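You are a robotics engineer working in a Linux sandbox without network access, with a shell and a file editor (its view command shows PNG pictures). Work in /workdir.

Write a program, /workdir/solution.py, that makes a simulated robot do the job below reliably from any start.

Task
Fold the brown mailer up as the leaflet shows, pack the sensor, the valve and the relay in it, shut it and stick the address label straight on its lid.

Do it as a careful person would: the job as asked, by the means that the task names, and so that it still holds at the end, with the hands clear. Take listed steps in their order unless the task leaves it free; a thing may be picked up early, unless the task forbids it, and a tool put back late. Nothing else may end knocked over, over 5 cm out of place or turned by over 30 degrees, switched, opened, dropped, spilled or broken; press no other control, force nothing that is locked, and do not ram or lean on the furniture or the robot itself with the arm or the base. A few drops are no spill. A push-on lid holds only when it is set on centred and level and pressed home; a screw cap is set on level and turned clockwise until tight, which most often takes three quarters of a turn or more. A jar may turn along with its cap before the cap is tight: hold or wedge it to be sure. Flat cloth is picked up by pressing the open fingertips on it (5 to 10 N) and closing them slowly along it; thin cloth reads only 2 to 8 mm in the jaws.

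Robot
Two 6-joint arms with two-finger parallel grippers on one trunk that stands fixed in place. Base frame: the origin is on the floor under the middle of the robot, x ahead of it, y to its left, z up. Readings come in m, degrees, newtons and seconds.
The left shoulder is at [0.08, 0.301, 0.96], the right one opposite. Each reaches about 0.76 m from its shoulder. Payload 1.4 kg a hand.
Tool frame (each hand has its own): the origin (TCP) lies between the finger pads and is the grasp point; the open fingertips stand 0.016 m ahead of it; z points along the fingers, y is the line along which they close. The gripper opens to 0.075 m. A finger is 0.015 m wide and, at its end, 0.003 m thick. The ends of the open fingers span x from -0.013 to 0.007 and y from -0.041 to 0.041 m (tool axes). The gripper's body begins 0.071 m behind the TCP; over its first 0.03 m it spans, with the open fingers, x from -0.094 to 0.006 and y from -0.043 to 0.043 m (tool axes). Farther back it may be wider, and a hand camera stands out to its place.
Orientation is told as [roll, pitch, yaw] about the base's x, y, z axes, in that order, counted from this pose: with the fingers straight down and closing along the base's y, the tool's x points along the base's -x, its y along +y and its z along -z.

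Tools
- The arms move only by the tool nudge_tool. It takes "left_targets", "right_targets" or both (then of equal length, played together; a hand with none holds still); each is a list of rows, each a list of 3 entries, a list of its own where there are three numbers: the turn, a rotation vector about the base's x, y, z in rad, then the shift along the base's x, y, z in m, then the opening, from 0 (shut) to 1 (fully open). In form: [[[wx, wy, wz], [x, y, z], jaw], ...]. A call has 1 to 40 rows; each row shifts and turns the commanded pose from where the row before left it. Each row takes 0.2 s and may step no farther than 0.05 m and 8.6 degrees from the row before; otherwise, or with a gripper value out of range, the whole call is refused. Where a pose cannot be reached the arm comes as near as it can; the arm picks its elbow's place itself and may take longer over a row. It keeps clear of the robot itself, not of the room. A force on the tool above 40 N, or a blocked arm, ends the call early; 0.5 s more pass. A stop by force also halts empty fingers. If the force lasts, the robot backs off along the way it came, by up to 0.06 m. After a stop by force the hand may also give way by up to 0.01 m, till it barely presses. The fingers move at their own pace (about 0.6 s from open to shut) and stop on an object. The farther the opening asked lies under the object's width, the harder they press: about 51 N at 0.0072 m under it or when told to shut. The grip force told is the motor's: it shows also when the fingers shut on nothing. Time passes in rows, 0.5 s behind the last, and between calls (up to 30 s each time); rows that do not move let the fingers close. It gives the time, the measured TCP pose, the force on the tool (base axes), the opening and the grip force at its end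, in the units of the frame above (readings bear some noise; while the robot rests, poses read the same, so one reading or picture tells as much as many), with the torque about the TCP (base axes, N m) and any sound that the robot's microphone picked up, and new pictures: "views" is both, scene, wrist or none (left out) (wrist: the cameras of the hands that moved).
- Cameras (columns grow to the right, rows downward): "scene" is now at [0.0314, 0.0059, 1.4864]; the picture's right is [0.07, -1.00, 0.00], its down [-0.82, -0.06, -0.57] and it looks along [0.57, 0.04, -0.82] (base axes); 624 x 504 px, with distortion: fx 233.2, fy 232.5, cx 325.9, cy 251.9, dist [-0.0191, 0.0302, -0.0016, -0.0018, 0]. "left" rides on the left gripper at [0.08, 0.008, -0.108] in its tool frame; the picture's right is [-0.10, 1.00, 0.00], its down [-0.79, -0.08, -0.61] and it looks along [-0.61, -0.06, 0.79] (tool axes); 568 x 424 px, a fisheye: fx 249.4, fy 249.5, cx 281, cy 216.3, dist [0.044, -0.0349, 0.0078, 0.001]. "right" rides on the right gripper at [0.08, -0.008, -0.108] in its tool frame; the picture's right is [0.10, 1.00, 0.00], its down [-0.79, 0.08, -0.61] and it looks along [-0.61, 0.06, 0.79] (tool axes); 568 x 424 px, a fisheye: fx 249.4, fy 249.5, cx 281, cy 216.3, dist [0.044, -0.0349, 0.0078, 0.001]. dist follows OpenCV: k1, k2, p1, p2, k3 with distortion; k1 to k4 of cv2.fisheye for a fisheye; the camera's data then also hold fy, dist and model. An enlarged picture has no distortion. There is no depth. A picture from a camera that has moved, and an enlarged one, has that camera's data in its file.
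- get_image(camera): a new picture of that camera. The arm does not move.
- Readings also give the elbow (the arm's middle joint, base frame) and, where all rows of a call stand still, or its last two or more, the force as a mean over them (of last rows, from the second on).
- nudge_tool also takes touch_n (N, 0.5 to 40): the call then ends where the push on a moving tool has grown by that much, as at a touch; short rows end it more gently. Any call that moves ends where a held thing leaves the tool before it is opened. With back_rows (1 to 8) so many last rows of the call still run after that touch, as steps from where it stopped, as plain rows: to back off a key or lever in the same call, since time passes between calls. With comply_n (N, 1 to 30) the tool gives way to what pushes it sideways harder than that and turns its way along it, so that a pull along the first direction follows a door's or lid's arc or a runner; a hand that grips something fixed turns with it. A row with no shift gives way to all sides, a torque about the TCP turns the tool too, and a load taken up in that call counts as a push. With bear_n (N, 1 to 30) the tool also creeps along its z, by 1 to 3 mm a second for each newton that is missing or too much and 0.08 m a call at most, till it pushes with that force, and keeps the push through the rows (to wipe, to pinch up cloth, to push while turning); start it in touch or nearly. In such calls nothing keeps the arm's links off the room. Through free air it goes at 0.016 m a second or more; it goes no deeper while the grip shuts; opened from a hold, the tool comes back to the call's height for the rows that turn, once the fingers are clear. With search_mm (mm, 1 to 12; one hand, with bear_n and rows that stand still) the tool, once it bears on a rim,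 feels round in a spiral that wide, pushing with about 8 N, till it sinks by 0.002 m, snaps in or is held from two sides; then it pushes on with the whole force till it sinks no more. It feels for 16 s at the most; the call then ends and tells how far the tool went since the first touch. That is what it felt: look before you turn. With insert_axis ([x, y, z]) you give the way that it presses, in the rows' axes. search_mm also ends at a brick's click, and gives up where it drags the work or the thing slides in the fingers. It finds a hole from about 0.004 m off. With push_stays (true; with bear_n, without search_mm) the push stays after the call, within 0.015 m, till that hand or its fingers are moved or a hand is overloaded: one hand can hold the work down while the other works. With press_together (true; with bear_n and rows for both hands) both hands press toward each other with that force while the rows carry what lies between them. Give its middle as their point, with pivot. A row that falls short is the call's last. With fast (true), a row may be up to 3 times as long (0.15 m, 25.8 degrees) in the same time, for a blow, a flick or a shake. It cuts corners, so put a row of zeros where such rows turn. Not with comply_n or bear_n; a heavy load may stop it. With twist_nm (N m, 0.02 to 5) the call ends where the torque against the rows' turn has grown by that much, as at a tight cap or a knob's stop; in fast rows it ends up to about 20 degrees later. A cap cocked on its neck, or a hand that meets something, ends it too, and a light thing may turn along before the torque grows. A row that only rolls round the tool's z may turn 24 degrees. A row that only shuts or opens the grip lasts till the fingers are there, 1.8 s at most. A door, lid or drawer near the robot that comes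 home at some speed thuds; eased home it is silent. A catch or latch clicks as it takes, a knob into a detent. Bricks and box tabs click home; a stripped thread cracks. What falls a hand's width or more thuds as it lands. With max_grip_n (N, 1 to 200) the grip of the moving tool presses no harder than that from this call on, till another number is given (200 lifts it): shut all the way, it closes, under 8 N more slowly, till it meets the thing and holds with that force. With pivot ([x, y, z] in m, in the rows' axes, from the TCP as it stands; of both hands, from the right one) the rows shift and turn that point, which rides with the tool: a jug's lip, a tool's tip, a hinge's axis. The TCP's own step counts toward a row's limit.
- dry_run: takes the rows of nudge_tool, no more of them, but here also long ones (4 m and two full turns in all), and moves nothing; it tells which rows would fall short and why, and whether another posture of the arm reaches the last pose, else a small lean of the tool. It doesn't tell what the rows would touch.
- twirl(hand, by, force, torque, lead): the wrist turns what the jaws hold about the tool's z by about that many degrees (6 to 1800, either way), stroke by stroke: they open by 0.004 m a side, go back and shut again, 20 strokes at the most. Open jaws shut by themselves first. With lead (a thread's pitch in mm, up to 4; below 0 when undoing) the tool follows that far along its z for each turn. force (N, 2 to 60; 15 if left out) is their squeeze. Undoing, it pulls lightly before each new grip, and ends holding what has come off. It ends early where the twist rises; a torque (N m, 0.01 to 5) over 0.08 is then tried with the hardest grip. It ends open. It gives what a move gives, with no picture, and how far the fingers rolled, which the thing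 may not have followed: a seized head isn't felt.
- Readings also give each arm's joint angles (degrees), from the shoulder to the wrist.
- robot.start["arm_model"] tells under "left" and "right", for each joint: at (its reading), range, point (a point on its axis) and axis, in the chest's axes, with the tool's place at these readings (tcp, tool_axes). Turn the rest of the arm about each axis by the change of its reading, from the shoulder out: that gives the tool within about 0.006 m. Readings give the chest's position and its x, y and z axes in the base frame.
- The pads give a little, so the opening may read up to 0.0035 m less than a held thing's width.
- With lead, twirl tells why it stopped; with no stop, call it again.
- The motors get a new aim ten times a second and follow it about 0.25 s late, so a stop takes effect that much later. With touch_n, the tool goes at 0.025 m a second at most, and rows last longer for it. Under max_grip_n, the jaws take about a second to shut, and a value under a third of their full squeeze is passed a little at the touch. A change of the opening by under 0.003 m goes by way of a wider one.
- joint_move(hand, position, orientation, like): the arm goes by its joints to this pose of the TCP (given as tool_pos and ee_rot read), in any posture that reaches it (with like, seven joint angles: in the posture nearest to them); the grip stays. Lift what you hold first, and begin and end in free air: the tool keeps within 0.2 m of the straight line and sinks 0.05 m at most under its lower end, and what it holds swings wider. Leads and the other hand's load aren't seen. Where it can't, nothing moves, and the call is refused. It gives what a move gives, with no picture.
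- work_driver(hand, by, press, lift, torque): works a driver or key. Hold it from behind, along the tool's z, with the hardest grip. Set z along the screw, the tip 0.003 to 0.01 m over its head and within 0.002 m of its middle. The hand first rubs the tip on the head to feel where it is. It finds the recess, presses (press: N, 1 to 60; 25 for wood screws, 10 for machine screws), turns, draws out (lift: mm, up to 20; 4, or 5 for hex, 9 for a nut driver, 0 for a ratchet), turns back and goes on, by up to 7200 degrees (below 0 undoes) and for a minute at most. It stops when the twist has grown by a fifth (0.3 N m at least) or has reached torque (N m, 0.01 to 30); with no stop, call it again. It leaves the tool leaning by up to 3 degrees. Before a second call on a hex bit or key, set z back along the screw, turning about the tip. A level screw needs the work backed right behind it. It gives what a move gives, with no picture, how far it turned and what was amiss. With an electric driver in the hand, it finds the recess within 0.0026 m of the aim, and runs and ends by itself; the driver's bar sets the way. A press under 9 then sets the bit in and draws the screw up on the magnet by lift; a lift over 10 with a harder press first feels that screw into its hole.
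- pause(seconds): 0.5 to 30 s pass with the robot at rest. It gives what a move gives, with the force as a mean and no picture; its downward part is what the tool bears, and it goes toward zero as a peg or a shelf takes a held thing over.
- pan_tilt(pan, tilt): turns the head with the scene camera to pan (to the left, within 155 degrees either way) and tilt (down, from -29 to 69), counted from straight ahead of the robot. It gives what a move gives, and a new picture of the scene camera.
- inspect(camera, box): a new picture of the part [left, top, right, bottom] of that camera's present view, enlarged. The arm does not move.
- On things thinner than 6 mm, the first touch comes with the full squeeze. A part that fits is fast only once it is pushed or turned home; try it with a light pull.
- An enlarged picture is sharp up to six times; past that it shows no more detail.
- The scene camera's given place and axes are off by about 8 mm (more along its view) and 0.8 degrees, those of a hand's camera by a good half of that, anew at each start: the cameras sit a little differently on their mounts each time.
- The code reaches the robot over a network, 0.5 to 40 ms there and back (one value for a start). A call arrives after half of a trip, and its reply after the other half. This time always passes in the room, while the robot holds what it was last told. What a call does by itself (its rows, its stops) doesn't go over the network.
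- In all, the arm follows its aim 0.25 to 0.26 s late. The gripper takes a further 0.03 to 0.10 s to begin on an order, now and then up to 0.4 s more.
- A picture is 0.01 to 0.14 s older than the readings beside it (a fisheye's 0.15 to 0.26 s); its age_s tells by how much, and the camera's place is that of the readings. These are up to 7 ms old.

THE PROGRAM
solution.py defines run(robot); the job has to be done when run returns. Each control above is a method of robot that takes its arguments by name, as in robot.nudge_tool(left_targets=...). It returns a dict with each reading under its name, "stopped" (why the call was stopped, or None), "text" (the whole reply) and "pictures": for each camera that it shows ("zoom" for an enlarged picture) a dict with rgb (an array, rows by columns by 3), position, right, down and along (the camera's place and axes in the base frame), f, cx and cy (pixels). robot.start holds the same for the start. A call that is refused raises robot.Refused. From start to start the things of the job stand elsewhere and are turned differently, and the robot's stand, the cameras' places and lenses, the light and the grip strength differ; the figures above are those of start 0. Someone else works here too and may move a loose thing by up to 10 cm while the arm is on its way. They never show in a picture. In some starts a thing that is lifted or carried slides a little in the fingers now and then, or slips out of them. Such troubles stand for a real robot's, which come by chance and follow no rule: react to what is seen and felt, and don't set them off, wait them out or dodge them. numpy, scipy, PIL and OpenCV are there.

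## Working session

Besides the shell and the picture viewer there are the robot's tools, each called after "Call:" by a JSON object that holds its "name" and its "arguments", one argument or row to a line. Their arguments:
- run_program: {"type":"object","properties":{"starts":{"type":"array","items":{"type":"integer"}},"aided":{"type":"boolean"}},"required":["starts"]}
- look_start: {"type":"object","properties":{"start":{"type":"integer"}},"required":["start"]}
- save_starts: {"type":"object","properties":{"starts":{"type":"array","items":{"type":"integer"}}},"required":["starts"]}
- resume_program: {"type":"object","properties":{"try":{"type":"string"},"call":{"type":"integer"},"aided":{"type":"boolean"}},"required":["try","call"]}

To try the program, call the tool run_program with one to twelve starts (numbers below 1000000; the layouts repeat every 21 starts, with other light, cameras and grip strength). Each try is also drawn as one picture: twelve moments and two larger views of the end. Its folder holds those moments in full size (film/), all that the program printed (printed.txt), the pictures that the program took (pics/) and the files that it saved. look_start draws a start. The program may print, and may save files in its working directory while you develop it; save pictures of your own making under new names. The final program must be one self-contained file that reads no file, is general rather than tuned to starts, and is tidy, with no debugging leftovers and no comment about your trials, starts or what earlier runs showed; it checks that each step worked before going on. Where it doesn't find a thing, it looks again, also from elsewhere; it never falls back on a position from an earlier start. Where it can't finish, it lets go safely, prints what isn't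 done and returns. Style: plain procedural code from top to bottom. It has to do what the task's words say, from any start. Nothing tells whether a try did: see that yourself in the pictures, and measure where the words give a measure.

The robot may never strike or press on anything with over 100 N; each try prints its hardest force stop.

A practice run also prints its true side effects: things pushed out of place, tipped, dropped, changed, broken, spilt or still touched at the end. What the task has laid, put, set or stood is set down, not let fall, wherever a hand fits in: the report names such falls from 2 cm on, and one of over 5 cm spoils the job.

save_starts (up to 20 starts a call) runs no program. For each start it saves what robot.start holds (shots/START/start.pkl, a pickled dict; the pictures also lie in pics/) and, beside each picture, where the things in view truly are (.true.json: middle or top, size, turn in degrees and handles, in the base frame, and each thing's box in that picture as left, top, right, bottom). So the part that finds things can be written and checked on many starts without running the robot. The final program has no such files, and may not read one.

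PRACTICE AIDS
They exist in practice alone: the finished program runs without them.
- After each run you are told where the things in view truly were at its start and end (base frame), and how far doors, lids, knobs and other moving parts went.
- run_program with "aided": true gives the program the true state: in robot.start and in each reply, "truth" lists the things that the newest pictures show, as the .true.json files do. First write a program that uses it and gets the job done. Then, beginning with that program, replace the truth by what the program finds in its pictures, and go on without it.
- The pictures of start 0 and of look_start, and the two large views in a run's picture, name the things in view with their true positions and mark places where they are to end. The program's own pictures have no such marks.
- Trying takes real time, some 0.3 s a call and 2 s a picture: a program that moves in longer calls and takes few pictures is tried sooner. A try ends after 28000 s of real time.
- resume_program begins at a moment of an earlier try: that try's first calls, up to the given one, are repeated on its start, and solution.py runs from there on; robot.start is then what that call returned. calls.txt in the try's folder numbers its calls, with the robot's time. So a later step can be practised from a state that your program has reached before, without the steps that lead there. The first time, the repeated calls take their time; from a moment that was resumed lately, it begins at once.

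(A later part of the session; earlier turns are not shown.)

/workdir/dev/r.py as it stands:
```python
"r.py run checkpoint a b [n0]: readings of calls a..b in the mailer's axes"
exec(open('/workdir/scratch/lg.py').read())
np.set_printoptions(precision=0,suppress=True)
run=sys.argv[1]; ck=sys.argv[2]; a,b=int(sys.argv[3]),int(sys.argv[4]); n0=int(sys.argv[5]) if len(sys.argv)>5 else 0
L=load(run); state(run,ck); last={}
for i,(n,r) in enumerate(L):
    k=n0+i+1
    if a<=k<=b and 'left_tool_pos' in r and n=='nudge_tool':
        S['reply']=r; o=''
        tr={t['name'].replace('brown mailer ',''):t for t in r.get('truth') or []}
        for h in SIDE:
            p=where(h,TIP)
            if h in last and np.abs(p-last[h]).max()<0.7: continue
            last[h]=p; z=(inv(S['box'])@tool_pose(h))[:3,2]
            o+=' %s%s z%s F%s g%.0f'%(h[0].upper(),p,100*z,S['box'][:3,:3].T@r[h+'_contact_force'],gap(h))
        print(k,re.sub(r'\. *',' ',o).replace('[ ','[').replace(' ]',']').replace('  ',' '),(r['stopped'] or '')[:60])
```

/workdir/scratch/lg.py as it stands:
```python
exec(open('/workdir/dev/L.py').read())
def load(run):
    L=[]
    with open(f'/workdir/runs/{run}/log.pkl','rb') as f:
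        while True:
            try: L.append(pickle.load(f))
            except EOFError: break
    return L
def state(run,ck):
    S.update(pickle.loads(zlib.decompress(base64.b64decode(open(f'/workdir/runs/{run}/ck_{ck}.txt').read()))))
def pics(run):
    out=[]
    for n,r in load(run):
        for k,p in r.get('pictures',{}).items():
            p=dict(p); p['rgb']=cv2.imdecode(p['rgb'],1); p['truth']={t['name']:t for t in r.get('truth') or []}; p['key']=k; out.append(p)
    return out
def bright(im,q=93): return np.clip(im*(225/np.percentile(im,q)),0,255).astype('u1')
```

```bash
cd /workdir; cat src/h_lid.py src/i_label.py
```

```text
# ---------------------------------------------------------------- shutting the lid

CORNER = 40  # how far from the tuck flap's crease the fingertips lie
TUCK = 114  # how far the tuck flap is creased
SHUT = 85  # from this angle on the lid counts as shut
SQUEEZE = 134  # how far it is bent while the lid comes down; it clears the front wall from 105 degrees on


def lid_angle():
    return fold('back') + fold('lid') - 90


def panel(name, lid, **more):
    """The pose of a panel with the lid at an angle from upright; in the end the back wall gives way."""
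    back = np.interp(lid, [20, 50], [S['folds']['back'], 88])
    return S['box'] @ panel_poses({**S['folds'], 'back': back, 'lid': lid + 90 - back, **more})[name]


def backed(w, by, **more):
    """The same way, drawn back along the fingers."""
    return shifted(w, -by * Z, np.zeros(3), frame=w['pose'], **more)


def steer(h, hold, ways, step=8):
    """Like pinned, but after each way the command is corrected by what the hand has missed it by."""
    for w in ways:
        pinned(h, hold, [w], step)
        debug('steer', miss(h), S['box'][:3, :3].T @ S[h]['trim'][:3])
        S[h]['trim'][:3] = np.clip(S[h]['trim'][:3] - 0.6 * S['box'][:3, :3] @ miss(h), -30, 30)


def on_wing(h, angle, down=0):
    """The way that pinches a wing of the upright lid."""
    s, name = SIDE[h], 'wing' + LETTER[h]
    w = aim([-116 * s, 194, CARD / 2], [s * sin(62), -cos(62), 0], -s * Z, frame=panel(name, lid_angle(), **{name: angle}), jaw=0)
    return {**w, 'force': -down * Z}


def turn_wings():
    """Pinches both wings and turns them in, one after the other."""
    first = {h: on_wing(h, max(18, fold('wing' + LETTER[h]))) for h in SIDE}
    travel(**{h: [shifted(w, [-90 * SIDE[h], -5, 45], jaw=56), shifted(w, [-42 * SIDE[h], 3, 20])] for h, w in first.items()})
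    move(step=12, **{h: [shifted(w)] for h, w in first.items()})
    for h in SIDE:
        settle(h, close=2, tries=2)
    move(rest=2, **{h: [w] for h, w in first.items()})
    rep('left', 'pinch'); rep('right', 'pinch')
    require(min(map(gap, SIDE)) > 0.8, 'the fingers have missed a wing')
    there = (60, 80, 100, 115, 115, 100, 80, 55)
    angles = [(a, a) for a in (25, 40)] + [(a, 40) for a in there] + [(55, a) for a in there]
    move(step=14, **{h: [on_wing(h, pair[i], 1) for pair in angles] for i, h in enumerate(SIDE)})
    move(step=15, **{h: [on_wing(h, 55)] + [backed(on_wing(h, 55), 0, jaw=30)] * 2 + [backed(on_wing(h, 55), 50)] for h in SIDE})
    S['folds'].update(wingL=55, wingR=55)
    park()


def round_wing(h, angle, effort=1):
    """The way of one finger on a wing's outer face, while the other one comes behind the lid."""
    s = SIDE[h]
    along, normal = -s * X * cos(angle) + Z * sin(angle), s * X * sin(angle) + Z * cos(angle)
    place = [-82.7 * s, 186, CARD / 2] + 40 * along - 2 * normal
    jaw = place[2] + np.interp(angle, [90, 135], [12, 2])
    force = np.interp(angle, [50, 100, 140, 170], [0, 5, 5, 0]) * s * X + np.interp(angle, [50, 70, 100], [0, 1, 0]) * Z
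    return aim(place, [s * sin(70), -cos(70), 0], -s * Z, [-6, -s * jaw / 2, 16], effort * force, panel('lid', lid_angle()), jaw=jaw)


def flatten_wing(h):
    """Squeezes a wing flat onto the lid, so that it then stays square to it."""
    s, g = SIDE[h], OTHER[h]
    hold = aim([30 * s, -61, 42], [-0.45 * s, 0, -1], -s * Y, force=-14 * Z, jaw=0)
    rest = S['folds']['wing' + LETTER[h]]
    first = round_wing(h, rest - 12, 0)
    travel(**{h: [shifted(first, [-55 * s, -8, 12], jaw=first['jaw']), shifted(first, -10 * s * X)], g: [idle(hold, 90, jaw=30), idle(hold, 40)]})
    move(step=10, **{h: [first], g: [idle(hold)] + [idle(hold, jaw=0)] * 3 + [hold]})
    steer(h, hold, [round_wing(h, a) for a in np.linspace(rest + 10, 135, 5)], 9)
    pinned(h, hold, [round_wing(h, 150), shifted(round_wing(h, 178), -8 * s * X, jaw=0)] + [shifted(round_wing(h, 178), -8 * s * X, jaw=0)] * 3, 9)
    rep(h, 'flat')
    S[h]['trim'] = np.zeros(6)
    pinned(h, hold, [shifted(round_wing(h, a, 0), -8 * s * X, jaw=round_wing(h, a)['jaw']) for a in (165, 145, 125, 105)] + [
        shifted(round_wing(h, 90, 0), [-15 * s, -5, 0], jaw=70), shifted(round_wing(h, 90, 0), [-70 * s, -5, 20])], 14)
    lift(90, **{g: 30})
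    S['folds']['wing' + LETTER[h]] = 95
    park()


def on_rim(h):
    """The way of shut fingers that hold the box down by the top of a side wall."""
    s = SIDE[h]
    return aim([-90 * s, -25, 69], [s * sin(42), 0.25, -cos(42)], -X, [3, 2.5 * s, 16], -17 * Z, jaw=0)


def hold_rim():
    hold = on_rim('right')
    travel(right=[shifted(backed(hold, 70), -30 * Y, jaw=0), idle(hold, 10)])
    settle('right', close=1)
    move(step=8, right=[idle(hold), hold])
    return hold


def turn_tuck(hold):
    """Pinches the tuck flap and turns it forward, while the lid leans back to give the wrist room."""
    upright = lid_angle()

    def pinch(lid, tuck, push=0):
        return aim([-38, 274, CARD / 2], [sin(40), -cos(40), 0], -Z, frame=panel('tuck', lid, tuck=tuck), jaw=0) | {
            'force': -push * panel('lid', lid)[:3, 2]}

    first = pinch(upright - 4, max(24, fold('tuck')))
    travel(left=[shifted(first, [-80, -10, 45], jaw=60), shifted(first, [-30, -6, 42])])
    move(step=10, left=[first | {'jaw': None}])
    settle('left', close=2, tries=2)
    move(rest=2, left=[first])
    rep('left', 'pinch')
    require(gap('left') > 0.8, 'the fingers have missed the tuck flap')
    back = next(a for a in range(-24, -46, -2) if margin('left', pinch(a, TUCK + 2)['pose']) > 1 or a < -42)
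    pinned('left', hold, [pinch(upright + t * (back - upright), t * (TUCK + 2), 1.5 + 1.5 * t) for t in np.linspace(0.3, 1, 7)], 10)
    rep('left', 'turned %d' % back); peek('turned', c=(0, 40, 110), half=200)
    rest = 0.56 * TUCK - 7
    pinned('left', hold, [pinch(back + t * (25 - back), TUCK + t * (rest - 22 - TUCK), 3 - 4.5 * t) for t in np.linspace(0.2, 1, 5)], 14)
    free = backed(pinch(8, rest), 0, jaw=30)
    pinned('left', hold, [pinch(8, rest), free, free, backed(free, 55), shifted(backed(free, 55), -60 * X)], 15)
    S['folds'].update(lid=98 - S['folds']['back'], tuck=rest)


def tip_lid(hold):
    """Pushes the lid forward from behind, so that it stays within the arm's reach."""
    def behind(lid, force=0):
        return aim([-58, 222, -7], [sin(70), -cos(70), 0], -Z, force=force * Z, frame=panel('lid', lid), jaw=0)

    start = lid_angle() - 7
    travel(left=[shifted(behind(start), [-55, -8, 12], jaw=0)])
    pinned('left', hold, [behind(start)] + [behind(a, 2) for a in np.linspace(start + 12, 52, 5)], 12)
    rep('left', 'tipped')
    pinned('left', hold, [behind(a) for a in (45, 30, 15)] + [shifted(behind(15), [-70, 0, 30])], 15)
    S['folds']['lid'] = 112 - S['folds']['back']
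    lift(right=0)


def astride(place, lean, point, force, jaw):
    """The way of the left hand, which comes from the side and has its fingers one behind the other."""
    return aim(place, 1.8 * X + Y * sin(lean) - Z * cos(lean), Y * cos(lean) + Z * sin(lean), point, force, jaw=jaw)


def on_corner(lid, tuck, effort=1):
    """The way with one fingertip on the lid and one on the tuck flap, and the crease between them close to the palm."""
    L, T = (inv(S['box']) @ panel(name, lid, tuck=tuck) for name in ('lid', 'tuck'))
    rear, front = at(L, [25, 239 - CORNER, -0.5]), at(T, [25, 239 + CORNER, -0.5])
    push = np.interp(tuck, [S['folds']['tuck'], TUCK], [0, 3.5])
    force = push * T[:3, 2] + (180 - push * (CORNER + 115 * cos(tuck))) / (115 - CORNER) * L[:3, 2] - 0.5 * push * L[:3, 1]
    return astride((rear + front) / 2, max(lid + tuck / 2 - 90, -50), [6, 0, 16], effort * force, np.linalg.norm(rear - front))


def on_lid(lid, lean, force, jaw=OPEN):
    """The way of the rear fingertip on the lid, which pushes square to it."""
    T = inv(S['box']) @ panel('lid', lid)
    return astride(at(T, [25, 239 - CORNER, -0.5]), lean, [6, jaw / 2, 16], force * T[:3, 2], jaw)


def tuck_in(hold):
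    """Takes the corner of lid and tuck flap between the fingers, and swings it down till the flap is in the box."""
    lid, tuck = lid_angle() + 2, S['folds']['tuck'] + 8
    first = on_corner(lid, tuck, 0)
    travel(left=[shifted(first, [-80, 0, 45], jaw=first['jaw']), shifted(first, [-10, 10, 30])])
    move(step=10, left=[shifted(first, [0, 4, 4])])
    settle('left', close=2)
    trim = S['left']['trim'].copy()
    for t in np.linspace(0, 1, 6):
        now = max(lid, 30 + 14 * t)
        pinned('left', hold, [on_corner(now, tuck + t * (SQUEEZE - tuck))])
        debug('steer', miss('left'), S['box'][:3, :3].T @ S['left']['trim'][:3])
        along = panel('lid', now)[:3, 1]
        off = S['box'][:3, :3] @ miss('left')
        S['left']['trim'][:3] -= 0.6 * (off - along * min(off @ along, 0))
    pinned('left', hold, [on_corner(max(a, lid), SQUEEZE) for a in (52, 58, 64)], 6)
    rep('left'); peek('swing', c=(0, 20, 90), half=170)
    S['left']['trim'] = trim
    pinned('left', hold, [on_lid(70, 25, 3, 56), on_lid(73, 8, 3, 62), on_lid(78, -8, 4, 66)], 6)
    rep('left'); peek('let go', c=(0, 20, 90), half=170)


def press_lid(hold):
    pinned('left', hold, [on_lid(90, -10, 6, 66), on_lid(90, -10, 11, 66)], 6)
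    rep('left', 'pressed'); peek('pressed', c=(0, 20, 60), half=150)
    lift(120, left=66, right=0)
    S['folds'].update(lid=181 - fold('back'), tuck=85)


def see_lid():
    """Measures from the side how far the lid is shut."""
    def folds(lid):
        return {**S['folds'], 'lid': lid + 90 - fold('back'), 'tuck': 85 if lid > 66 else 48}

    travel(left=[aim([-125, 0, 170], X - Z, Y, jaw=OPEN)], right=[parked('right') | {'jaw': None}])
    pic = without_fingers('left')
    T, worth = inv(hand_camera('left')) @ S['box'], (pic['brown'] - 0.4) * pic['valid']
    S['folds'] = folds(max(range(10, 92, 3), key=lambda lid: (mailer_mask(pic, T, panel_poses(folds(lid))) * worth).sum()))
    debug('lid', lid_angle())
    look('left', 6, dict(back=3, lid=5, tuck=6))
    S['left']['local'] = np.zeros(6)
    travel(left=[parked('left')])
    look(moved=8, needed=False)

# ---------------------------------------------------------------- the label
# Its own axes: the origin is its middle, x runs from its free end toward the feeder, z up.

FEEDER = 75.0  # its height
PINCH = 18  # how much of the label goes between the fingers
DROOP = 11  # how far its other end then hangs down


def best_places(score, count):
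    """The highest peaks of a stack of score maps, as (score, map, row, column)."""
    top, peaks = score.max(0), []
    for _ in range(count):
        i, j = np.unravel_index(top.argmax(), top.shape)
        peaks.append((top[i, j], score[:, i, j].argmax(), i, j))
        cv2.circle(top, (int(j), int(i)), 15, -9, -1)
    return peaks


def label_guesses(pic):
    """Places where a pale oblong lies on a dark block."""
    grey = from_above(pic, scene_camera(pic), pic['rgb'].astype(np.float32).mean(2), FEEDER)
    grey = np.clip(grey / np.median(grey[60:160, 130:330]), 0.5, 0.9)
    x, y = np.mgrid[-105:106:3, -105:106:3]
    yaws, score = range(-60, 61, 6), []
    for yaw in yaws:
        u, v = x * cos(yaw) + y * sin(yaw), abs(y * cos(yaw) - x * sin(yaw))
        pale, dark = (abs(u) < 43) & (v < 28), (u > -10) & (u < 75) & (v < 54) & ((u > 49) | (v > 34))
        score.append(cv2.filter2D(grey, -1, pale / pale.sum() - dark / dark.sum()))
    guesses = [flat_pose(100 + 3 * i, -700 + 3 * j, yaws[k], TABLE + FEEDER) for s, k, i, j in best_places(np.array(score), 12) if s > 0.2]
    return [guess for guess in guesses if on_table(guess[:3, 3], 0)][:2]


def fit_label(pic, camera, guess, least):
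    """The pose of a label in its plane, where at least that share of its pale rim shows; or None."""
    t = np.linspace(-0.9, 0.9, 20)[:, None]
    sides = ((45 * X, 30 * Y), (-45 * X, 30 * Y), (30 * Y, 45 * X), (-30 * Y, 45 * X))
    rim, out = np.vstack([a + t * b for a, b in sides]), np.vstack([unit(a) + 0 * t for a, _ in sides])
    J = np.column_stack([out[:, :2], np.radians(np.cross(rim, out)[:, 2])])
    grey = np.log(pic['rgb'].astype(np.float32).mean(2) + 10)
    for reach in (14, 9, 5, 3, 2, 2):
        steps = np.arange(-reach - 1, reach + 1.1, 0.25)
        line = sample(grey, project(pic, at(inv(camera) @ guess, rim[:, None] + steps[:, None] * out[:, None])))
        fall = (line[:, :-8] - line[:, 8:]).clip(0) * (line[:, :-8] > np.percentile(line, 75) - 0.3)
        fall *= np.minimum.accumulate(line[:, ::-1] < line.max(1, keepdims=True) - 0.1, 1)[:, ::-1][:, 8:] + 0.5
        steps = steps[4:-4]
        weight = (fall - 0.6 * fall.max(1, keepdims=True)).clip(0) * (abs(steps - steps[fall.argmax(1), None]) < 2)
        offset, good = weight @ steps / (weight.sum(1) + 1e-9), fall.max(1) > 0.18
        fit = least_squares(lambda v: np.r_[(J @ v - offset)[good], v / 20], np.zeros(3), loss='cauchy', f_scale=reach / 3)
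        guess = guess @ flat_pose(*fit.x, 0)
    debug('label', guess[:3, 3], round(heading(guess), 1), (abs(fit.fun[:-3]) < 1.2).sum())
    return guess if (abs(fit.fun[:-3]) < 1.2).sum() > least * len(rim) else None


def find_label():
    travel(right=[aside('right')])
    for pan, tilt in ((0, 58), (-25, 55), (-40, 48)):
        S['view'] = prepare(dict(call('pan_tilt', pan=pan, tilt=tilt)['pictures']['scene']))
        for guess in label_guesses(S['view']):
            pic = enlarged(guess[:3, 3], 130)
            label = fit_label(pic, scene_camera(pic), guess, 0.55)
            if label is not None:
                return label
    raise Failed('the label is not to be seen')


def by_label(label, grasp, pitch, **more):
    """The way of the right hand that pinches the label's free end, which is bent up by the pitch."""
    slant, sign = grasp
    return aim([0, 0, 0], [cos(slant), sin(slant), 0], sign * Z, frame=label @ shift(PINCH - 45, 0, 0) @ turn(Y, pitch), **more)


def on_the_lid():
    """The pose that the label is to have, as the leaflet shows it."""
    return S['box'] @ flat_pose(18, 65 * cos(fold('back')) - 1, 90, 68)


def best_pitch(label, grasp, liked, shifts):
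    """How good a pinch is for the right arm, also when it is shifted, and its best pitch."""
    def merit(pitch):
        poses = [by_label(label @ shift(p), grasp, pitch)['pose'] for p in shifts]
        x, y, z = at(inv(S['box']) @ poses[0], HAND).T
        blocked = np.any((abs(x) < 110) & (abs(y) < 85) & (z < 85) & (np.linalg.norm(HAND, axis=1) > 50))
        return 5 * min(8, *[leeway('right', pose, 165) for pose in poses]) - 100 * blocked - abs(pitch - liked) / 2

    return max((merit(pitch), pitch) for pitch in range(24, 55, 3))


def plan_pinch(label):
    """The grasp with which the label can be both taken and laid, and the pitch at either end."""
    plans = []
    for grasp in ((slant, sign) for sign in (1, -1) for slant in range(-25, 26, 5)):
        first = best_pitch(label, grasp, 24, ((0, 0, 0), (-40, 0, 75), (14, 0, 90)))
        last = best_pitch(on_the_lid(), grasp, 39, ((0, 0, 12), (-30, 0, 14), (20, 0, 70)))
        plans.append((first[0] + last[0] - abs(grasp[0]) / 2, grasp, first[1], last[1]))
    debug('pinch', max(plans))
    return max(plans)[1:]


def take_label():
    """Pinches the label's free end and peels it off the feeder."""
    label = find_label()
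    grasp, pitch, later = plan_pinch(label)
    over = by_label(label @ shift(-40, 0, 75), grasp, pitch, jaw=36)
    travel(right=[parked('right'), over])
    seen = fit_label(picture('right'), hand_camera('right'), label, 0.33)
    if seen is None:
        require(np.linalg.norm((find_label() - label)[:2, 3]) < 6, 'the label has moved')
        travel(right=[parked('right'), over])
    else:
        label = shift((seen - label)[:3, 3]) @ label
    w = by_label(label, grasp, pitch)
    approach('right', [backed(w, 45), backed(w, 25)])
    move(step=8, right=[w])
    move(rest=2, right=[{**w, 'jaw': 0}])
    rep('right')
    x, y, _ = at(inv(label) @ tool_pose('right'), TIP)
    move(step=6, right=[by_label(label @ shift(x, 0, z), grasp, pitch) for x, z in ((2, 15), (7, 32), (14, 50), (14, 90))])
    travel(right=[{**over, 'jaw': 0}])
    require(fit_label(picture('right'), hand_camera('right'), label, 0.33) is None, 'the label has stayed on the feeder')
    S['pinch'] = grasp, later, x + 45, y


def lay_label():
    """Sets the label's far edge on the lid, and lays the label down from there."""
    grasp, pitch, depth, across = S['pinch']
    free = 90 - depth

    def held(height, above=0):
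        along = depth - PINCH + free - np.sqrt(free ** 2 - height ** 2)
        return by_label(on_the_lid() @ shift(along, across, height + above), grasp, pitch)

    touch = free * sin(pitch + np.degrees(DROOP / free))
    travel(right=[held(touch, 45)])
    approach('right', [shifted(held(touch, 34), [10, -8, 0]), held(touch, 14)])
    rep('right')
    last = held(12)
    move(step=4, right=[held(touch, 4)] + [held(height) for height in np.linspace(touch, 12, 5)])
    S['pinch'] = None
    rep('right'); peek('laid', c=(0, 0, 68), half=130)
    hold = aim([24, 2, 0], [0, -sin(40), -cos(40)], X, [6, 0, 16], -8 * Z, on_the_lid(), jaw=0)
    travel(left=[shifted(idle(hold, 70), -40 * X, jaw=0), idle(hold, 15)])
    move(step=6, left=[idle(hold), hold])
    move(step=4, right=[{**last, 'jaw': 10}] * 2 + [shifted(last, -12 * Y)])
    move(step=5, right=[shifted(last, [0, -30, 2]), shifted(last, [10, -35, 50])])
    lift(30, left=0)


def press_label():
    """Presses the label on with both fingertips, from its middle outward, and measures how it lies."""
    def tips(x, jaw, up=0, force=0):
        return aim([x, 0, 1 + up], 0.35 * X - Z, Y, force=-force * Z, frame=on_the_lid(), jaw=jaw)

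    hold = on_rim('left')
    travel(left=[idle(hold, 30), idle(hold, 10)])
    move(step=8, left=[idle(hold), hold])
    travel(right=[tips(0, 20, 60), tips(0, 20, 10)])
    settle('right', close=1.5)
    spots = [(x, jaw) for jaw in (20, 50) for x in (0, 13, 26, 38, -13, -26, -38)]
    move(step=15, right=[tips(*spot, *dab) for spot in spots for dab in ((8, 0), (0, 0), (0, 7), (0, 0), (8, 0))])
    lift(left=0, right=50)
    see_lid()
    pic = enlarged(on_the_lid()[:3, 3], 130)
    label = fit_label(pic, scene_camera(pic), on_the_lid(), 0.5)
    peek('end', c=(0, 0, 68), half=130)
    require(label is not None, 'the label is not to be seen on the lid')
    off = inv(on_the_lid()) @ label
    print('The label lies %.0f mm and %.1f degrees off its place.' % (np.linalg.norm(off[:2, 3]), abs(heading(off))))
    require(lid_angle() > SHUT, 'the lid has opened')
```

```bash
cd /workdir; cat dev/lg.sh; cat dev/v.py; cat dev/o.py; grep -v "^  margin" runs/064_start4/dbg.txt | cut -c1-260 | head -90
```

```text
#!/bin/bash
# lg.sh run from-pattern to-pattern [width] : a terse part of the debug log
awk "/$2/,/$3/" /workdir/runs/$1/dbg.txt | grep -v '^  File\|^    \|Traceback\|\] part \|^$' | sed -E 's/ +-?0\. +-?0\. +-?0\. +-?0\. +-?0\. +-?0\. / /; s/[LR](front|back)ear=(8[7-9]|9[0-5]) //g; s/[LR]outer=(89|90) //g; s/the commanded pose is now the measured one//; s/ +/ /g' | cut -c1-${4:-170}
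exec(open('/workdir/scratch/lg.py').read())
I=[]
for f in sys.argv[3:]:
    r,n=f.split(':')
    p=glob.glob(f'runs/{r}/o{n}.jpg') or sorted(glob.glob(f'runs/{r}/film/{n}_*'))
    im=cv2.imread(p[0])[...,::-1].copy(); im=cv2.resize(bright(im),(568,450)); cv2.putText(im,f,(5,22),0,0.7,(255,0,0),2); I.append(im)
sheet(I,int(sys.argv[1]),int(sys.argv[2]))
"o.py run cols width n n n ... : montage of the program's own debug pictures"
import sys,glob,cv2,numpy as np
d=sys.argv[1]; d=d if '/' in d else f'/workdir/runs/{d}'; cols,w=int(sys.argv[2]),int(sys.argv[3]); a=sys.argv[4:]
F=sorted(glob.glob(d+'/o*.jpg'),key=lambda f:int(f.split('/o')[-1][:-4])); N=[int(f.split('/o')[-1][:-4]) for f in F]
if a: F=[f for f,n in zip(F,N) if any(int(x.split('-')[0])<=n<=int(x.split('-')[-1]) for x in a)]
I=[]
for f in F:
    im=cv2.resize(cv2.imread(f),(w,int(w*0.78)),interpolation=cv2.INTER_AREA); cv2.putText(im,f.split('/o')[-1][:-4],(3,14),0,0.5,(0,0,255),2); I.append(im)
I+=[I[0]*0]*(-len(I)%cols); cv2.imwrite('/workdir/scratch/m.png',np.vstack([np.hstack(I[i:i+cols]) for i in range(0,len(I),cols)]))
[29] calibration [-1.2  2.7 -4.   4.4  1.6  0.2] [ 1.3 -2.2  3.  -5.3 -0.1 -4.6] [array([-1.5, -2.8, -5. ]), array([ 6.1,  1.1, -7.8])] 1.01 8 |  box[ 2. -4.  1.] y-1 t0
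[32] look  [-0.   0.1  0. ] {} 0.99 |  box[ 2. -4.  1.] y-1 t0
[33] part valve 0.7 314 195 279 |  box[ 2. -5.  1.] y-1 t0
[33] part valve 0.35 311 278 33 |  box[ 2. -5.  1.] y-1 t0
[33] part relay 0.78 610 124 6 |  box[ 2. -5.  1.] y-1 t0
[33] part sensor 0.7 364 321 321 |  box[ 2. -5.  1.] y-1 t0
CHECKPOINT 01 call 33 t 50.9
   done: finding the things
[33] route [[473.  -94.2 -82.5]
 [430.    0.  -90. ]] |  box[ 2. -5.  1.] y-1 t0
[33] carry valve left 10 -81 |  box[ 2. -5.  1.] y-1 t0
[36] part valve 0.61 317 195 279 |  box[ 2. -5.  1.] y-1 t0
[36] part valve 0.62 317 194 279 |  box[ 2. -5.  1.] y-1 t0
[36] seen (array([2. , 2.7]), 0) |  box[ 2. -5.  1.] y-1 t0
[38] grip l at [-306.9  -83.4   10.4] miss [-0.8 -1.6 -1.1] rot [-0.   0.3 -0.1] F [-1.6 -0.2  6.1] gap 26.6 grip 52
[43] down l at [-411.8  134.9    8.5] miss [ 1.6 -2.2 -3. ] rot [-0.1 -0.  -0.1] F [-1.2  0.7  0. ] gap 26.6 grip 53
[49] part valve 0.35 337 266 39 |  box[ 2. -5.  1.] y-1 t0
[49] part valve 0.67 525 316 0 |  box[ 2. -5.  1.] y-1 t0
[49] part valve 0.33 778 -52 192 |  box[ 2. -5.  1.] y-1 t0
[49] part relay 0.78 610 124 6 |  box[ 2. -5.  1.] y-1 t0
[49] part sensor 0.71 365 322 321 |  box[ 2. -5.  1.] y-1 t0
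[49] carry relay left 30 6 |  box[ 2. -5.  1.] y-1 t0
[52] part relay 0.76 606 131 6 |  box[ 2. -5.  1.] y-1 t0
[52] part relay 0.74 605 131 3 |  box[ 2. -5.  1.] y-1 t0
[52] seen (array([-3.5,  7.1]), 0) |  box[ 2. -5.  1.] y-1 t0
[54] grip l at [-204.4  195.2   12.2] miss [ 1.  -0.9  0.7] rot [-0.  -0.1 -0.2] F [-0.4 -1.6  3.2] gap 27.1 grip 53
[59] down l at [-436.2  231.2   10.9] miss [ 4.  -0.2 -0.6] rot [ 0.1 -0.1 -0.4] F [-1.2 -0.5  4.3] gap 27.1 grip 53
[65] part valve 0.35 337 266 39 |  box[ 2. -5.  1.] y-1 t0
[65] part valve 0.67 525 317 0 |  box[ 2. -5.  1.] y-1 t0
[65] part relay 0.72 620 351 3 |  box[ 2. -5.  1.] y-1 t0
[65] part sensor 0.71 364 322 321 |  box[ 2. -5.  1.] y-1 t0
[65] carry sensor left 10 -39 |  box[ 2. -5.  1.] y-1 t0
[68] part sensor 0.62 365 331 321 |  box[ 2. -5.  1.] y-1 t0
[68] part sensor 0.61 364 331 321 |  box[ 2. -5.  1.] y-1 t0
[68] seen (array([-5.2,  7. ]), 0) |  box[ 2. -5.  1.] y-1 t0
[70] grip l at [-435.8  -18.5    9.8] miss [-0.4 -1.9 -1.7] rot [-0.3  0.1 -0.1] F [1.2 1.3 4.8] gap 41.0 grip 53
[75] down l at [-461.5   60.3    8.2] miss [ 1.2 -1.6 -3.3] rot [-0.3  0.  -0.1] F [-0.2 -0.6  1.6] gap 41.0 grip 53
[81] part valve 0.38 443 302 39 |  box[ 2. -5.  1.] y-1 t0
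[81] part valve 0.38 449 297 51 |  box[ 2. -5.  1.] y-1 t0
[81] part valve 0.67 525 316 0 |  box[ 2. -5.  1.] y-1 t0
[81] part relay 0.72 620 351 3 |  box[ 2. -5.  1.] y-1 t0
[81] part sensor 0.62 440 353 0 |  box[ 2. -5.  1.] y-1 t0
[87] look  [11.5  5.7  2.1] {} 0.99 |  box[13.  1.  2.] y2 t0
CHECKPOINT 02 call 87 t 134.4
   done: placing the blank
[90] look left [-2.2 -1.8  0.4] [ 0.5 -0.5  2.2 -0.3 -0.   0.5] 0.88 |  box[ 1. -5.  2.] y-0 t0
[92] in [ 1.5 -1.4 -1.7] |  box[ 4. -2.  2.] y-1 t0
[97] catch True [-3.  -1.2 -5.2] | Lbackear=36 box[ 4. -2.  2.] y-1 t0
[103] look  [ 1.7  2.5 -0.3] {'back_earL': 96} 0.98 | Lbackear=95 box[ 4. -2.  1.] y-1 t0
CHECKPOINT 03 call 103 t 167.6
   done: the left back ear
[106] pinch 2.1 [-2.9 -0.6  0.6] | Lbackear=91 box[ 2. -4.  2.] y-0 t0
[107] tilted [1.6 5.  6.5] | Lbackear=88 front=35 back=4 Louter=2 Router=3 box[  1. -15.  35.] y-0 t35
[111] look  [6.7 4.5 0.1] {'front': 9} 0.9 | Lbackear=90 box[ 8. -1.  2.] y-0 t0
[114] look left [ 1.4 -0.1  0.4] [ 0.2  8.7 -6.  -0.4  0.7  0.1] 0.93 | front=9 Lbackear=90 box[ 1. -5.  2.] y-0 t0
[119] 178 [ -7.3 -12.9   2. ] | front=154 Lfrontear=-48 Rfrontear=-48 Lbackear=90 box[-0. -4.  1.] y-1 t0
[123] look  [-1.3  1.  -0.7] {'front': 83, 'front_earL': -36, 'front_earR': -35} 0.93 | Rfrontear=-36 Lfrontear=-36 Lbackear=90 box[-0. -3.  1.] y-1 t0
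CHECKPOINT 04 call 123 t 224.8
   done: the front wall
[126] look right [-3.2  2.   0.8] [-0.5 -0.8 -1.4 -0.1 -0.3  0.4] 0.88 | Lbackear=90 box[ 1. -4.  1.] y0 t0
[131] in [-4.2  0.6  2.6] | Lbackear=90 box[ 4. -6.  1.] y-1 t0
[136] catch True [  6.6   1.8 -16. ] | Rbackear=20 Lbackear=90 box[ 4. -6.  2.] y-1 t0
[142] look  [ 3.  -2.  -0.8] {'back_earR': 96} 0.92 | Rfrontear=-36 Lfrontear=-36 Lbackear=90 box[ 4. -6.  2.] y-1 t0
CHECKPOINT 05 call 142 t 260.5
   done: the right back ear
[145] look left [ 2.9  0.5 -0. ] [-0.1  0.7 -2.4  0.4  0.5  0.5] 0.98 | Lfrontear=-36 Rfrontear=-36 front=85 Rbackear=96 box[ 2. -4.  2.] y0 t0
[149] ear [ 2.3 -1.4  4.9] | Lfrontear=172 Rfrontear=-36 front=90 Lbackear=90 Rbackear=96 box[-1. -5.  2.] y0 t0
[153] look  [-3.3 -0.9  0.6] {'front': 83, 'front_earL': 90} 0.91 | Rfrontear=-36 Lfrontear=92 Lbackear=90 box[-1. -6.  2.] y0 t0
CHECKPOINT 06 call 153 t 289.6
   done: the left front ear
[156] look right [ 2.3 -2.1  0.1] [ 0.5  0.6  1.   0.2 -0.2 -0. ] 0.94 | Rfrontear=-36 Lfrontear=92 front=85 Lbackear=90 box[ 2. -5.  2.] y-0 t0
[161] ear [-2.5 -9.   3.9] | Lfrontear=92 front=90 Rfrontear=6 Rbackear=95 Lbackear=90 box[ 0. -8.  2.] y-1 t0
[165] look  [-0.9 -3.6 -0.6] {'front': 83, 'front_earR': 90} 0.9 | Rfrontear=6 Lfrontear=92 Lbackear=90 box[ 0. -8.  2.] y-1 t0
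CHECKPOINT 07 call 165 t 316.7
   done: the right front ear
[168] look left [-2.4 -0.3 -0. ] [ 0.1 -0.6  1.6 -0.7  0.   0. ] 0.86 | front=85 Rfrontear=6 Lfrontear=92 Rbackear=95 box[ 1. -4.  2.] y0 t0
[172] down | Linner=6 front=90 Lwalltop=6 Rfrontear=5 Louter=12 Lfrontear=92 Lbackear=90 Rbackear=95 box[ 5. -4.  2.] y-1 t0
[173] up [-0.6  1.6 -0.6] | Linner=7 front=90 Lwalltop=8 Rfrontear=5 Lfrontear=92 Louter=90 Lbackear=90 Rbackear=95 box[ 5. -4.  2.] y-1 t0
[177] look  [ 3.6  0.8 -0.8] {'outerL': 45} 0.9 | Linner=1 Lwalltop=1 Rfrontear=5 Louter=43 Lfrontear=92 Lbackear=90 box[ 5. -4.  2.] y-1 t0
CHECKPOINT 08 call 177 t 346.3
   done: the first side flap
[183] raised r at [95.8 51.4 36.9] miss [ 5.8 -6.6 -8.7] rot [-2.6  0.7 -1.1] F [ 1.2 -0.6  7.4] gap 2.3 grip 53
[184] look  [ 4.5 -0.9 -2.1] {'back': 55} 0.81 | Rbackear=90 Lfrontear=90 front=85 Louter=43 Lbackear=90 back=54 Lwalltop=1 box[ 6. -5.  1.] y-2 t0
[190] raised r at [95.  34.4 32.5] miss [ 5.  -7.4 -9.7] rot [-3.   0.5 -1.1] F [1.2 2.4 4.9] gap 2.3 grip 53
[191] look  [ 4.1  0.4 -1.8] {'back': 71} 0.86 | Rbackear=90 Lfrontear=86 front=84 Louter=42 Lbackear=90 Rfrontear=5 back=72 Lwalltop=1 box[ 6. -4.  1.] y-2 t0
[197] raised r at [92.3 33.7 36.5] miss [ 2.3 -1.7 -2.3] rot [-1.4  0.6 -0.6] F [0.1 2.4 5.7] gap 2.2 grip 53
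[198] look  [ 1.7  3.  -0.6] {'back': 81} 0.85 | Rbackear=91 Lfrontear=82 front=83 Louter=42 Lbackear=90 Rfrontear=5 back=81 box[ 3. -1.  1.] y-1 t0
[204] raised r at [93.2 30.1 33.2] miss [ 3.2 -5.3 -5.6] rot [-2.4  0.6 -0.5] F [1.4 0.4 4.7] gap 2.2 grip 53
[205] look  [ 2.2  0.3 -1.3] {'back': 80} 0.85 | Rbackear=90 Lfrontear=81 front=82 Louter=42 Lbackear=90 Rfrontear=5 back=80 box[ 4. -4.  1.] y-2 t0
[209] look  [ 0.3 -0.3 -0. ] {'back': 87} 0.67 | Rbackear=90 Rfrontear=5 back=87 front=81 lid=-1 Lbackear=90 box[ 2. -4.  1.] y-0 t0
```

```bash
cd /workdir; python3 dev/o.py 064_start4 2 620 153 156 165 177; python3 dev/r.py 064_start4 06 156 162
```

```text
157  L[-55 -64 37] z[40 0 -92] F[1 1 16] g2 R[107 -105 41] z[-2 14 -99] F[-1 -0 2] g0 
158  R[105 -104 43] z[-2 14 -99] F[2 -2 -1] g0 
159  R[103 -100 46] z[-3 15 -99] F[-0 1 -0] g0 
160  R[104 -102 44] z[-3 16 -99] F[-1 2 1] g0 
161  L[-57 -61 37] z[40 1 -92] F[-2 -4 15] g2 R[52 -62 40] z[-31 -29 -91] F[1 1 0] g0 
162  L[-55 -65 36] z[40 0 -92] F[-0 1 17] g2 R[119 -37 36] z[-48 12 -87] F[-1 1 -1] g0 
```

View /workdir/scratch/m.png

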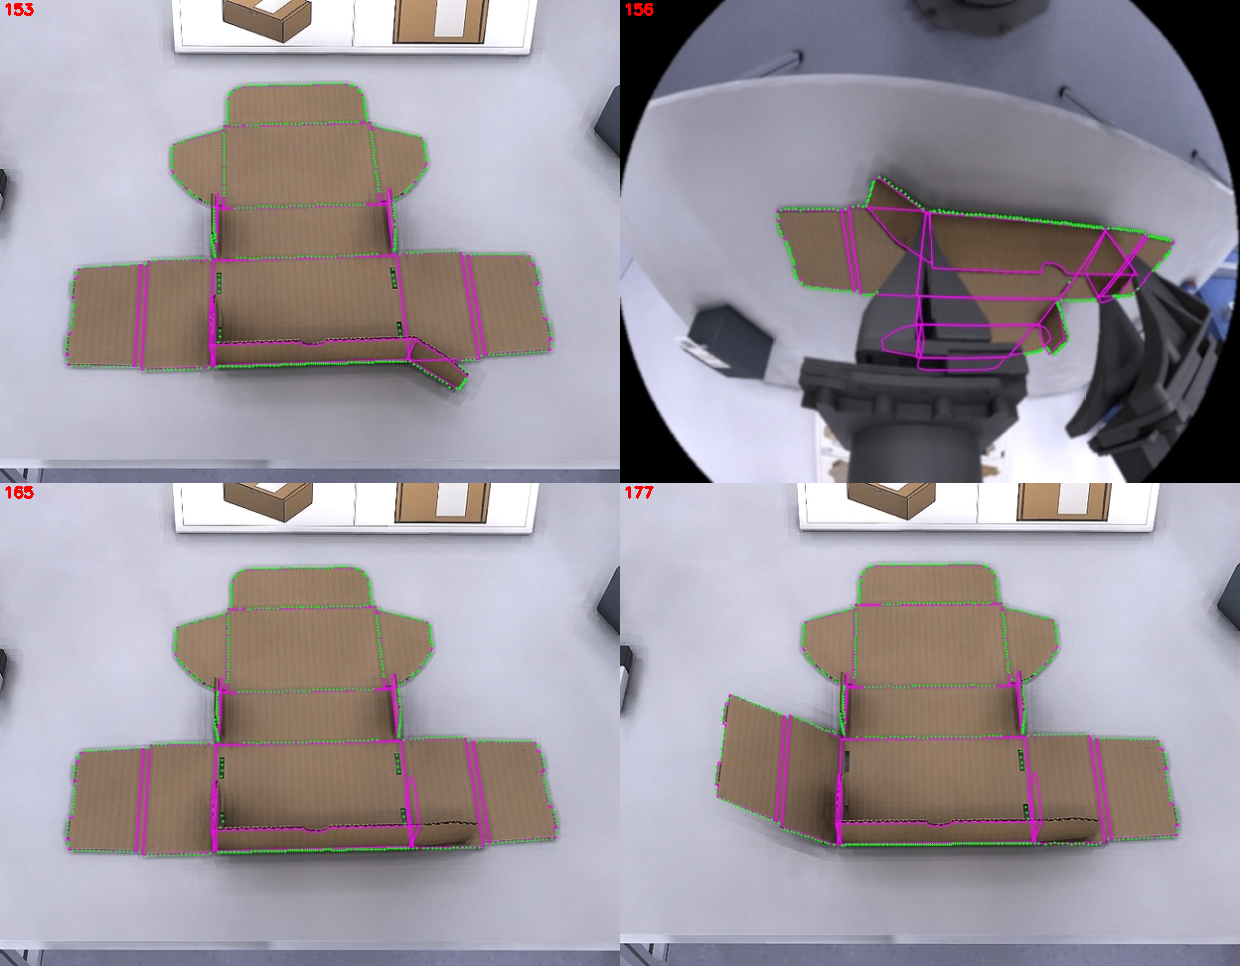

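```bash
cd /workdir; dev/lg.sh 064_start10 'CHECKPOINT 01' 'CHECKPOINT 10' 200 | grep -v "seen\|grip l\|down l\|carry" | head -90
```

```text
CHECKPOINT 01 call 33 t 55.0
 done: finding the things
[33] route [[473.5 20. 143.3]
 [471. 0. 270. ]] | box[ 1. -2. 1.] y1 t0
[55] look [-18. -1.3 -18.1] {} 0.99 | box[-19. -2. 2.] y-18 t0
[61] look [-16.3 0.9 -15.4] {} 0.99 | box[-17. 0. 2.] y-15 t0
[67] look [-16.3 3.5 -16.8] {} 0.99 | box[-17. 3. 2.] y-16 t0
[73] look [-11.9 2.5 -12.1] {} 0.99 | box[-13. 3. 2.] y-12 t0
[79] look [-8.7 3.6 -5.9] {} 0.97 | box[-9. 5. 1.] y-5 t0
[85] look [-1. 2.9 0.2] {} 0.97 | box[-2. 4. 1.] y1 t0
CHECKPOINT 02 call 85 t 162.1
 done: placing the blank
[88] look left [-1. -1.6 0.1] [ 0.4 -0.3 0.9 0.1 -0.2 0.4] 0.94 | box[-1. 1. 1.] y1 t0
[92] in [ 3.1 -2.1 0.6] | box[0. 3. 2.] y1 t0
[97] catch True [-3.8 -1.9 -8.7] | Lbackear=30 box[0. 3. 2.] y1 t0
[103] look [ 1. 1.7 -0.1] {'back_earL': 96} 0.92 | box[0. 3. 1.] y1 t0
CHECKPOINT 03 call 103 t 197.8
 done: the left back ear
[106] pinch 2.1 [-0.6 -2.3 -0.7] | box[0. 1. 2.] y1 t0
[107] tilted [-1.5 -1. -1.3] | front=36 box[ -1. -11. 37.] y1 t37
[111] look [ 2.4 1.8 -0.2] {'front': 11} 0.85 | box[2. 3. 2.] y1 t0
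[114] look left [ 2.7 -0.6 0.2] [ 0.1 0.7 -1.1 -0. -0. 0.4] 0.85 | front=10 box[-0. 1. 2.] y1 t0
[121] 178 [ -3.6 -12.5 5.4] | front=155 Lfrontear=-54 Rfrontear=-54 box[-2. 5. 1.] y-0 t0
[125] look [-1.5 3.4 -1. ] {'front': 83, 'front_earL': -36, 'front_earR': -36} 0.92 | Rfrontear=-37 Lfrontear=-37 box[-2. 5. 1.] y-0 t0
CHECKPOINT 04 call 125 t 256.2
 done: the front wall
[128] look right [ 0. -1.2 -0.3] [ 0.3 0. 2.3 0.4 -0. -0.1] 0.95 | box[-1. 1. 1.] y1 t0
[133] in [-4.4 -2.8 0.5] | box[-1. 3. 1.] y1 t0
[138] catch True [ 1.2 -1.6 -5.6] | Rbackear=33 box[-1. 3. 2.] y1 t0
[144] look [-0.1 1.3 0.2] {'back_earR': 95} 0.91 | Rfrontear=-37 Lfrontear=-37 box[-1. 3. 2.] y1 t0
CHECKPOINT 05 call 144 t 293.5
 done: the right back ear
[147] look left [ 0.5 -1.8 0.1] [ 0.5 0.1 0.7 0.1 -0.2 0.4] 0.98 | Lfrontear=-37 Rfrontear=-37 front=86 box[-0. 1. 2.] y1 t0
[152] ear [ 0.9 -8. 3.8] | Lfrontear=172 Rfrontear=-37 front=90 box[-4. -4. 2.] y2 t0
[156] look [-2.9 -5.6 1.6] {'front': 83, 'front_earL': 90} 0.89 | Rfrontear=-37 box[-4. -4. 2.] y3 t0
CHECKPOINT 06 call 156 t 321.3
 done: the left front ear
[159] look right [-0.4 0.8 0. ] [-0.2 -0.1 -0.7 0.4 0.2 0.1] 0.93 | Rfrontear=-37 front=86 box[-1. 2. 2.] y1 t0
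[163] ear [-2.8 -8.4 5.8] | Rfrontear=172 front=91 box[ 1. -5. 2.] y0 t0
[167] look [ 2. -6.7 -1. ] {'front': 83, 'front_earR': 90} 0.89 | box[ 1. -5. 2.] y0 t0
CHECKPOINT 07 call 167 t 348.0
 done: the right front ear
[170] look left [-1.1 -2.9 0.4] [ 0.7 -0.3 2.3 -0.3 0. 0.9] 0.95 | front=86 box[-1. 2. 2.] y1 t0
[174] down | Linner=5 Lwalltop=6 front=89 Louter=11 box[-3. -1. 2.] y1 t0
[175] up [ 1. 0.3 -1.3] | Linner=12 front=89 Lwalltop=14 box[-3. -1. 2.] y1 t0
[179] look [-1.4 -2. 0.4] {'outerL': 44} 0.87 | Linner=1 Lwalltop=1 Louter=44 box[-3. -1. 2.] y1 t0
CHECKPOINT 08 call 179 t 378.4
 done: the first side flap
[186] raised r at [88.9 62.6 39.4] miss [-1.1 -0. -6.1] rot [-1.5 1.3 -0.3] F [-0.5 5. 3.4] gap 1.8 grip 58
[187] look [ 2.5 0.7 -0.6] {'back': 50} 0.96 | front=86 Louter=43 back=50 box[2. 2. 1.] y0 t0
[193] raised r at [90.4 40.9 38.8] miss [ 0.4 -7.4 -5.5] rot [-2.7 1.3 -0. ] F [-1. 3.5 2.5] gap 2.3 grip 58
[194] look [ 2.1 -1.9 -1.8] {'back': 68} 0.91 | front=86 Louter=43 back=67 box[ 1. -0. 1.] y-1 t0
[200] raised r at [93.3 29.6 26. ] miss [ 3.3 -8.6 -14.4] rot [-3.6 0.9 -0.5] F [-0.2 2.6 3.6] gap 2.2 grip 58
[201] look [ 4.6 -2.4 -3.3] {'back': 78} 0.88 | front=86 Louter=42 back=78 box[ 4. -0. 1.] y-2 t0
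[207] raised r at [94.1 24.1 24.4] miss [ 4.1 -11.3 -14.4] rot [-4.5 0.8 -0.4] F [0.8 3.3 8.9] gap 2.0 grip 58
[208] look [ 4.4 -0.1 -4.3] {'back': 80} 0.84 | Rbackear=86 front=83 Louter=42 back=80 box[3. 3. 2.] y-4 t0
[214] raised r at [88.8 26.3 28.9] miss [-1.2 -9.1 -9.9] rot [-3. 0.8 0.6] F [-0.1 2.6 8.7] gap 2.1 grip 57
[215] look [ 0.1 4.9 -2.6] {'back': 82} 0.79 | Rbackear=86 front=78 Louter=41 back=83 box[-1. 8. 2.] y-2 t0
[219] look [-0.3 0.4 -0. ] {'back': 84} 0.56 | Router=1 back=82 front=78 box[-2. 1. 5.] y1 t3
[221] look [-0.4 -0.1 -0. ] {'back': 82} 0.54 | Router=1 back=80 front=79 box[-2. 1. 5.] y1 t3
[223] look [-0.6 -0.1 -0. ] {'back': 77} 0.49 | Router=1 back=76 front=82 box[-1. 1. 5.] y1 t4
[225] look [-2.1 -0.5 0.1] {'back': 87} 0.27 | Router=2 Rfrontear=96 back=70 front=86 box[-1. 1. 10.] y1 t8
[227] up [ 2.9 -12.1 -10.4] | Linner=5 Lwalltop=6 Router=2 Rfrontear=97 box[-2. 1. 11.] y1 t9
[228] level [ 1.7 -12.4 -10.3] | Linner=80 Lwalltop=37 Louter=91 Lbackear=96 Lfrontear=102 Router=2 Rfrontear=97 back=70 box[-2. 1. 11.] y1 t9
[229] down [10.4 3.6 18.5] 35.1 | Linner=114 Lwalltop=28 Router=3 Rfrontear=96 back=71 box[ 7. 12. 11.] y-2 t9
[230] down | Linner=114 Lwalltop=28 Router=3 Rfrontear=96 back=71 box[ 7. 12. 11.] y-2 t9
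[232] squeezed l at [-71.9 -27.6 94.7] miss [14.5 2.5 23.6] rot [ 2.5 -4.7 -1.2] F [-0.7 -8.7 13.4] gap 35.4 grip 51
[232] | Linner=112 Lwalltop=29 Router=3 Rfrontear=96 back=71 box[ 8. 14. 11.] y-3 t10
[235] squeezed l at [-62.2 -16.4 96.5] miss [19.4 13.8 26. ] rot [ 4.9 -7.5 -1.4] F [-5. -8. 7.8] gap 33.5 grip 53
[235] | Linner=115 Lwalltop=28 Router=3 Rfrontear=96 back=72 box[13. 22. 12.] y-5 t10
[238] squeezed l at [-62.1 -13.9 101.6] miss [19.6 16.3 31. ] rot [ 6.6 -7.1 -1. ] F [-5. -8.3 9.2] gap 30.5 grip 53
[238] | Linner=114 Lwalltop=27 Louter=91 Lfrontear=96 Router=3 Rfrontear=96 back=72 box[14. 24. 12.] y-5 t11
[243] look [14.4 3.5 1.1] {'back': 87, 'lid': 0} 0.44 | Lwalltop=28 Linner=67 box[13. 6. 2.] y2 t0
[251] look [ 1.3 5.2 -1.9] {'back': 88, 'lid': 0} 0.45 | Lwalltop=28 Linner=67 box[-1. 8. 2.] y-1 t0
<run_path>.Failed: a side wall does not stay down
 | Lwalltop=28 Linner=67 box[-2. 3. 2.] y1 t0
Trouble: a side wall does not stay down
[255] look [0. 0. 0.] {'back': 33} 0.79 | Lwalltop=28 Linner=67 box[-2. 3. 2.] y1 t0
[261] look [-1.7 2.3 0.1] {'lid': 0} 0.77 | Lwalltop=28 Linner=67 Louter=51 box[-3. 4. 2.] y1 t0
[263] look [ 0. -0. -0.] {'back': 33, 'lid': 0} 0.79 | Lwalltop=28 Linner=67 Louter=51 box[-1. 2. 2.] y1 t0
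[271] look [-0.5 3.4 -1.5] {'back': 33, 'lid': 0} 0.78 | Lwalltop=28 Linner=67 Louter=52 box[-2. 6. 2.] y-1 t0
CHECKPOINT 09 call 271 t 539.3
 done: the first side wall
[274] look right [ 2. 0.6 -0. ] [-0.1 0.5 2.3 0.5 -0.3 0.4] 0.74 | front=86 Linner=67 Louter=50 Lwalltop=28 box[-2. 2. 2.] y0 t0
[278] down | Rinner=4 front=92 Rwalltop=4 Router=7 Louter=41 Linner=67 Lwalltop=27 box[-10. -10. 1.] y2 t0
[279] up [-4.1 0.3 0.7] | Rinner=6 front=92 Rwalltop=7 Louter=41 Linner=67 Lwalltop=27 box[-10. -9. 1.] y2 t0
[282] up [-8.9 -6.3 -2.8] | Rinner=2 Rwalltop=3 front=92 Router=88 Louter=41 Linner=67 Lwalltop=27 box[-10. -9. 1.] y2 t0
[283] level [-5.1 -2.5 0.4] | Rwalltop=67 Rinner=26 front=92 Louter=41 Linner=67 Lwalltop=27 box[-10. -9. 1.] y2 t0
[284] down [-11.7 8. 10. ] 30.700000000000003 | Rinner=82 Rwalltop=67 front=91 Louter=41 Linner=67 back=35 box[-10. -9. 1.] y2 t0
[285] down | Rinner=82 Rwalltop=67 front=91 Louter=41 Linner=67 back=35 box[-10. -9. 1.] y2 t0
```

```bash
cd /workdir; python3 dev/o.py 064_start10 3 520 201 208 215 219 221 225; python3 dev/r.py 064_start10 08 193 226
```

```text
193  L[-35 -20 6] z[28 43 -86] F[-2 -3 19] g0 R[93 41 39] z[-0 80 -60] F[-1 4 2] g2 
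195  L[-36 -18 6] z[28 44 -85] F[-3 -3 17] g0 R[91 72 52] z[-0 42 -91] F[1 -3 0] g36 
196  R[95 82 58] z[ -2 5 -100] F[1 -6 -0] g36 
197  R[99 68 35] z[ 1 -3 -100] F[-1 -0 0] g36 
198  R[100 70 33] z[ 1 -2 -100] F[-2 5 -0] g36 
199  L[-35 -17 6] z[28 45 -85] F[-2 -3 15] g0 R[98 70 33] z[ -0 -2 -100] F[-3 3 -0] g2 
200  L[-33 -20 6] z[29 43 -85] F[-2 -3 18] g0 R[99 24 26] z[ 3 79 -61] F[-0 3 4] g2 
202  L[-34 -17 6] z[28 45 -85] F[-1 -0 15] g0 R[97 59 45] z[ 1 38 -93] F[0 -3 -0] g36 
203  R[110 58 33] z[ 0 -5 -100] F[2 -5 -1] g36 
204  R[102 67 48] z[ -1 -2 -100] F[1 -3 0] g36 
205  R[110 56 36] z[ 1 -7 -100] F[-1 5 -2] g36 
206  L[-32 -15 6] z[29 45 -84] F[-0 -2 13] g0 R[106 57 37] z[ -1 -6 -100] F[-2 6 -0] g2 
207  L[-30 -19 6] z[30 44 -85] F[-2 -2 18] g0 R[105 11 24] z[ 7 74 -67] F[1 3 9] g2 
209  L[-32 -15 7] z[29 45 -84] F[-1 -1 15] g0 R[106 45 48] z[ 3 33 -94] F[1 -2 -1] g36 
210  R[118 55 41] z[ -1 -3 -100] F[1 -2 1] g36 
211  R[115 52 45] z[ -1 -4 -100] F[3 -5 -0] g36 
212  R[116 50 42] z[ -0 -5 -100] F[2 -4 0] g36 
213  L[-31 -13 7] z[29 46 -84] F[-1 -0 12] g0 R[112 51 42] z[ -2 -5 -100] F[-1 2 4] g2 
214  L[-30 -15 7] z[30 45 -84] F[-2 -2 16] g0 R[105 6 29] z[11 74 -67] F[0 3 9] g2 
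216  L[-31 -8 145] z[30 47 -83] F[-0 0 0] g0 
217  L[-404 -151 203] z[ -1 1 -100] F[0 1 1] g75 
218  L[-403 -156 203] z[ 0 -0 -100] F[1 2 1] g75 R[103 4 32] z[14 77 -62] F[1 -1 19] g2 
220  R[104 5 34] z[15 81 -57] F[1 -3 20] g2 
222  R[103 10 37] z[16 87 -47] F[1 -1 18] g2 
224  R[104 12 44] z[20 94 -29] F[2 -6 24] g2 
226  L[-208 64 39] z[76 26 -60] F[-0 0 0] g0 R[104 12 46] z[20 94 -27] F[1 -3 21] g2 
```

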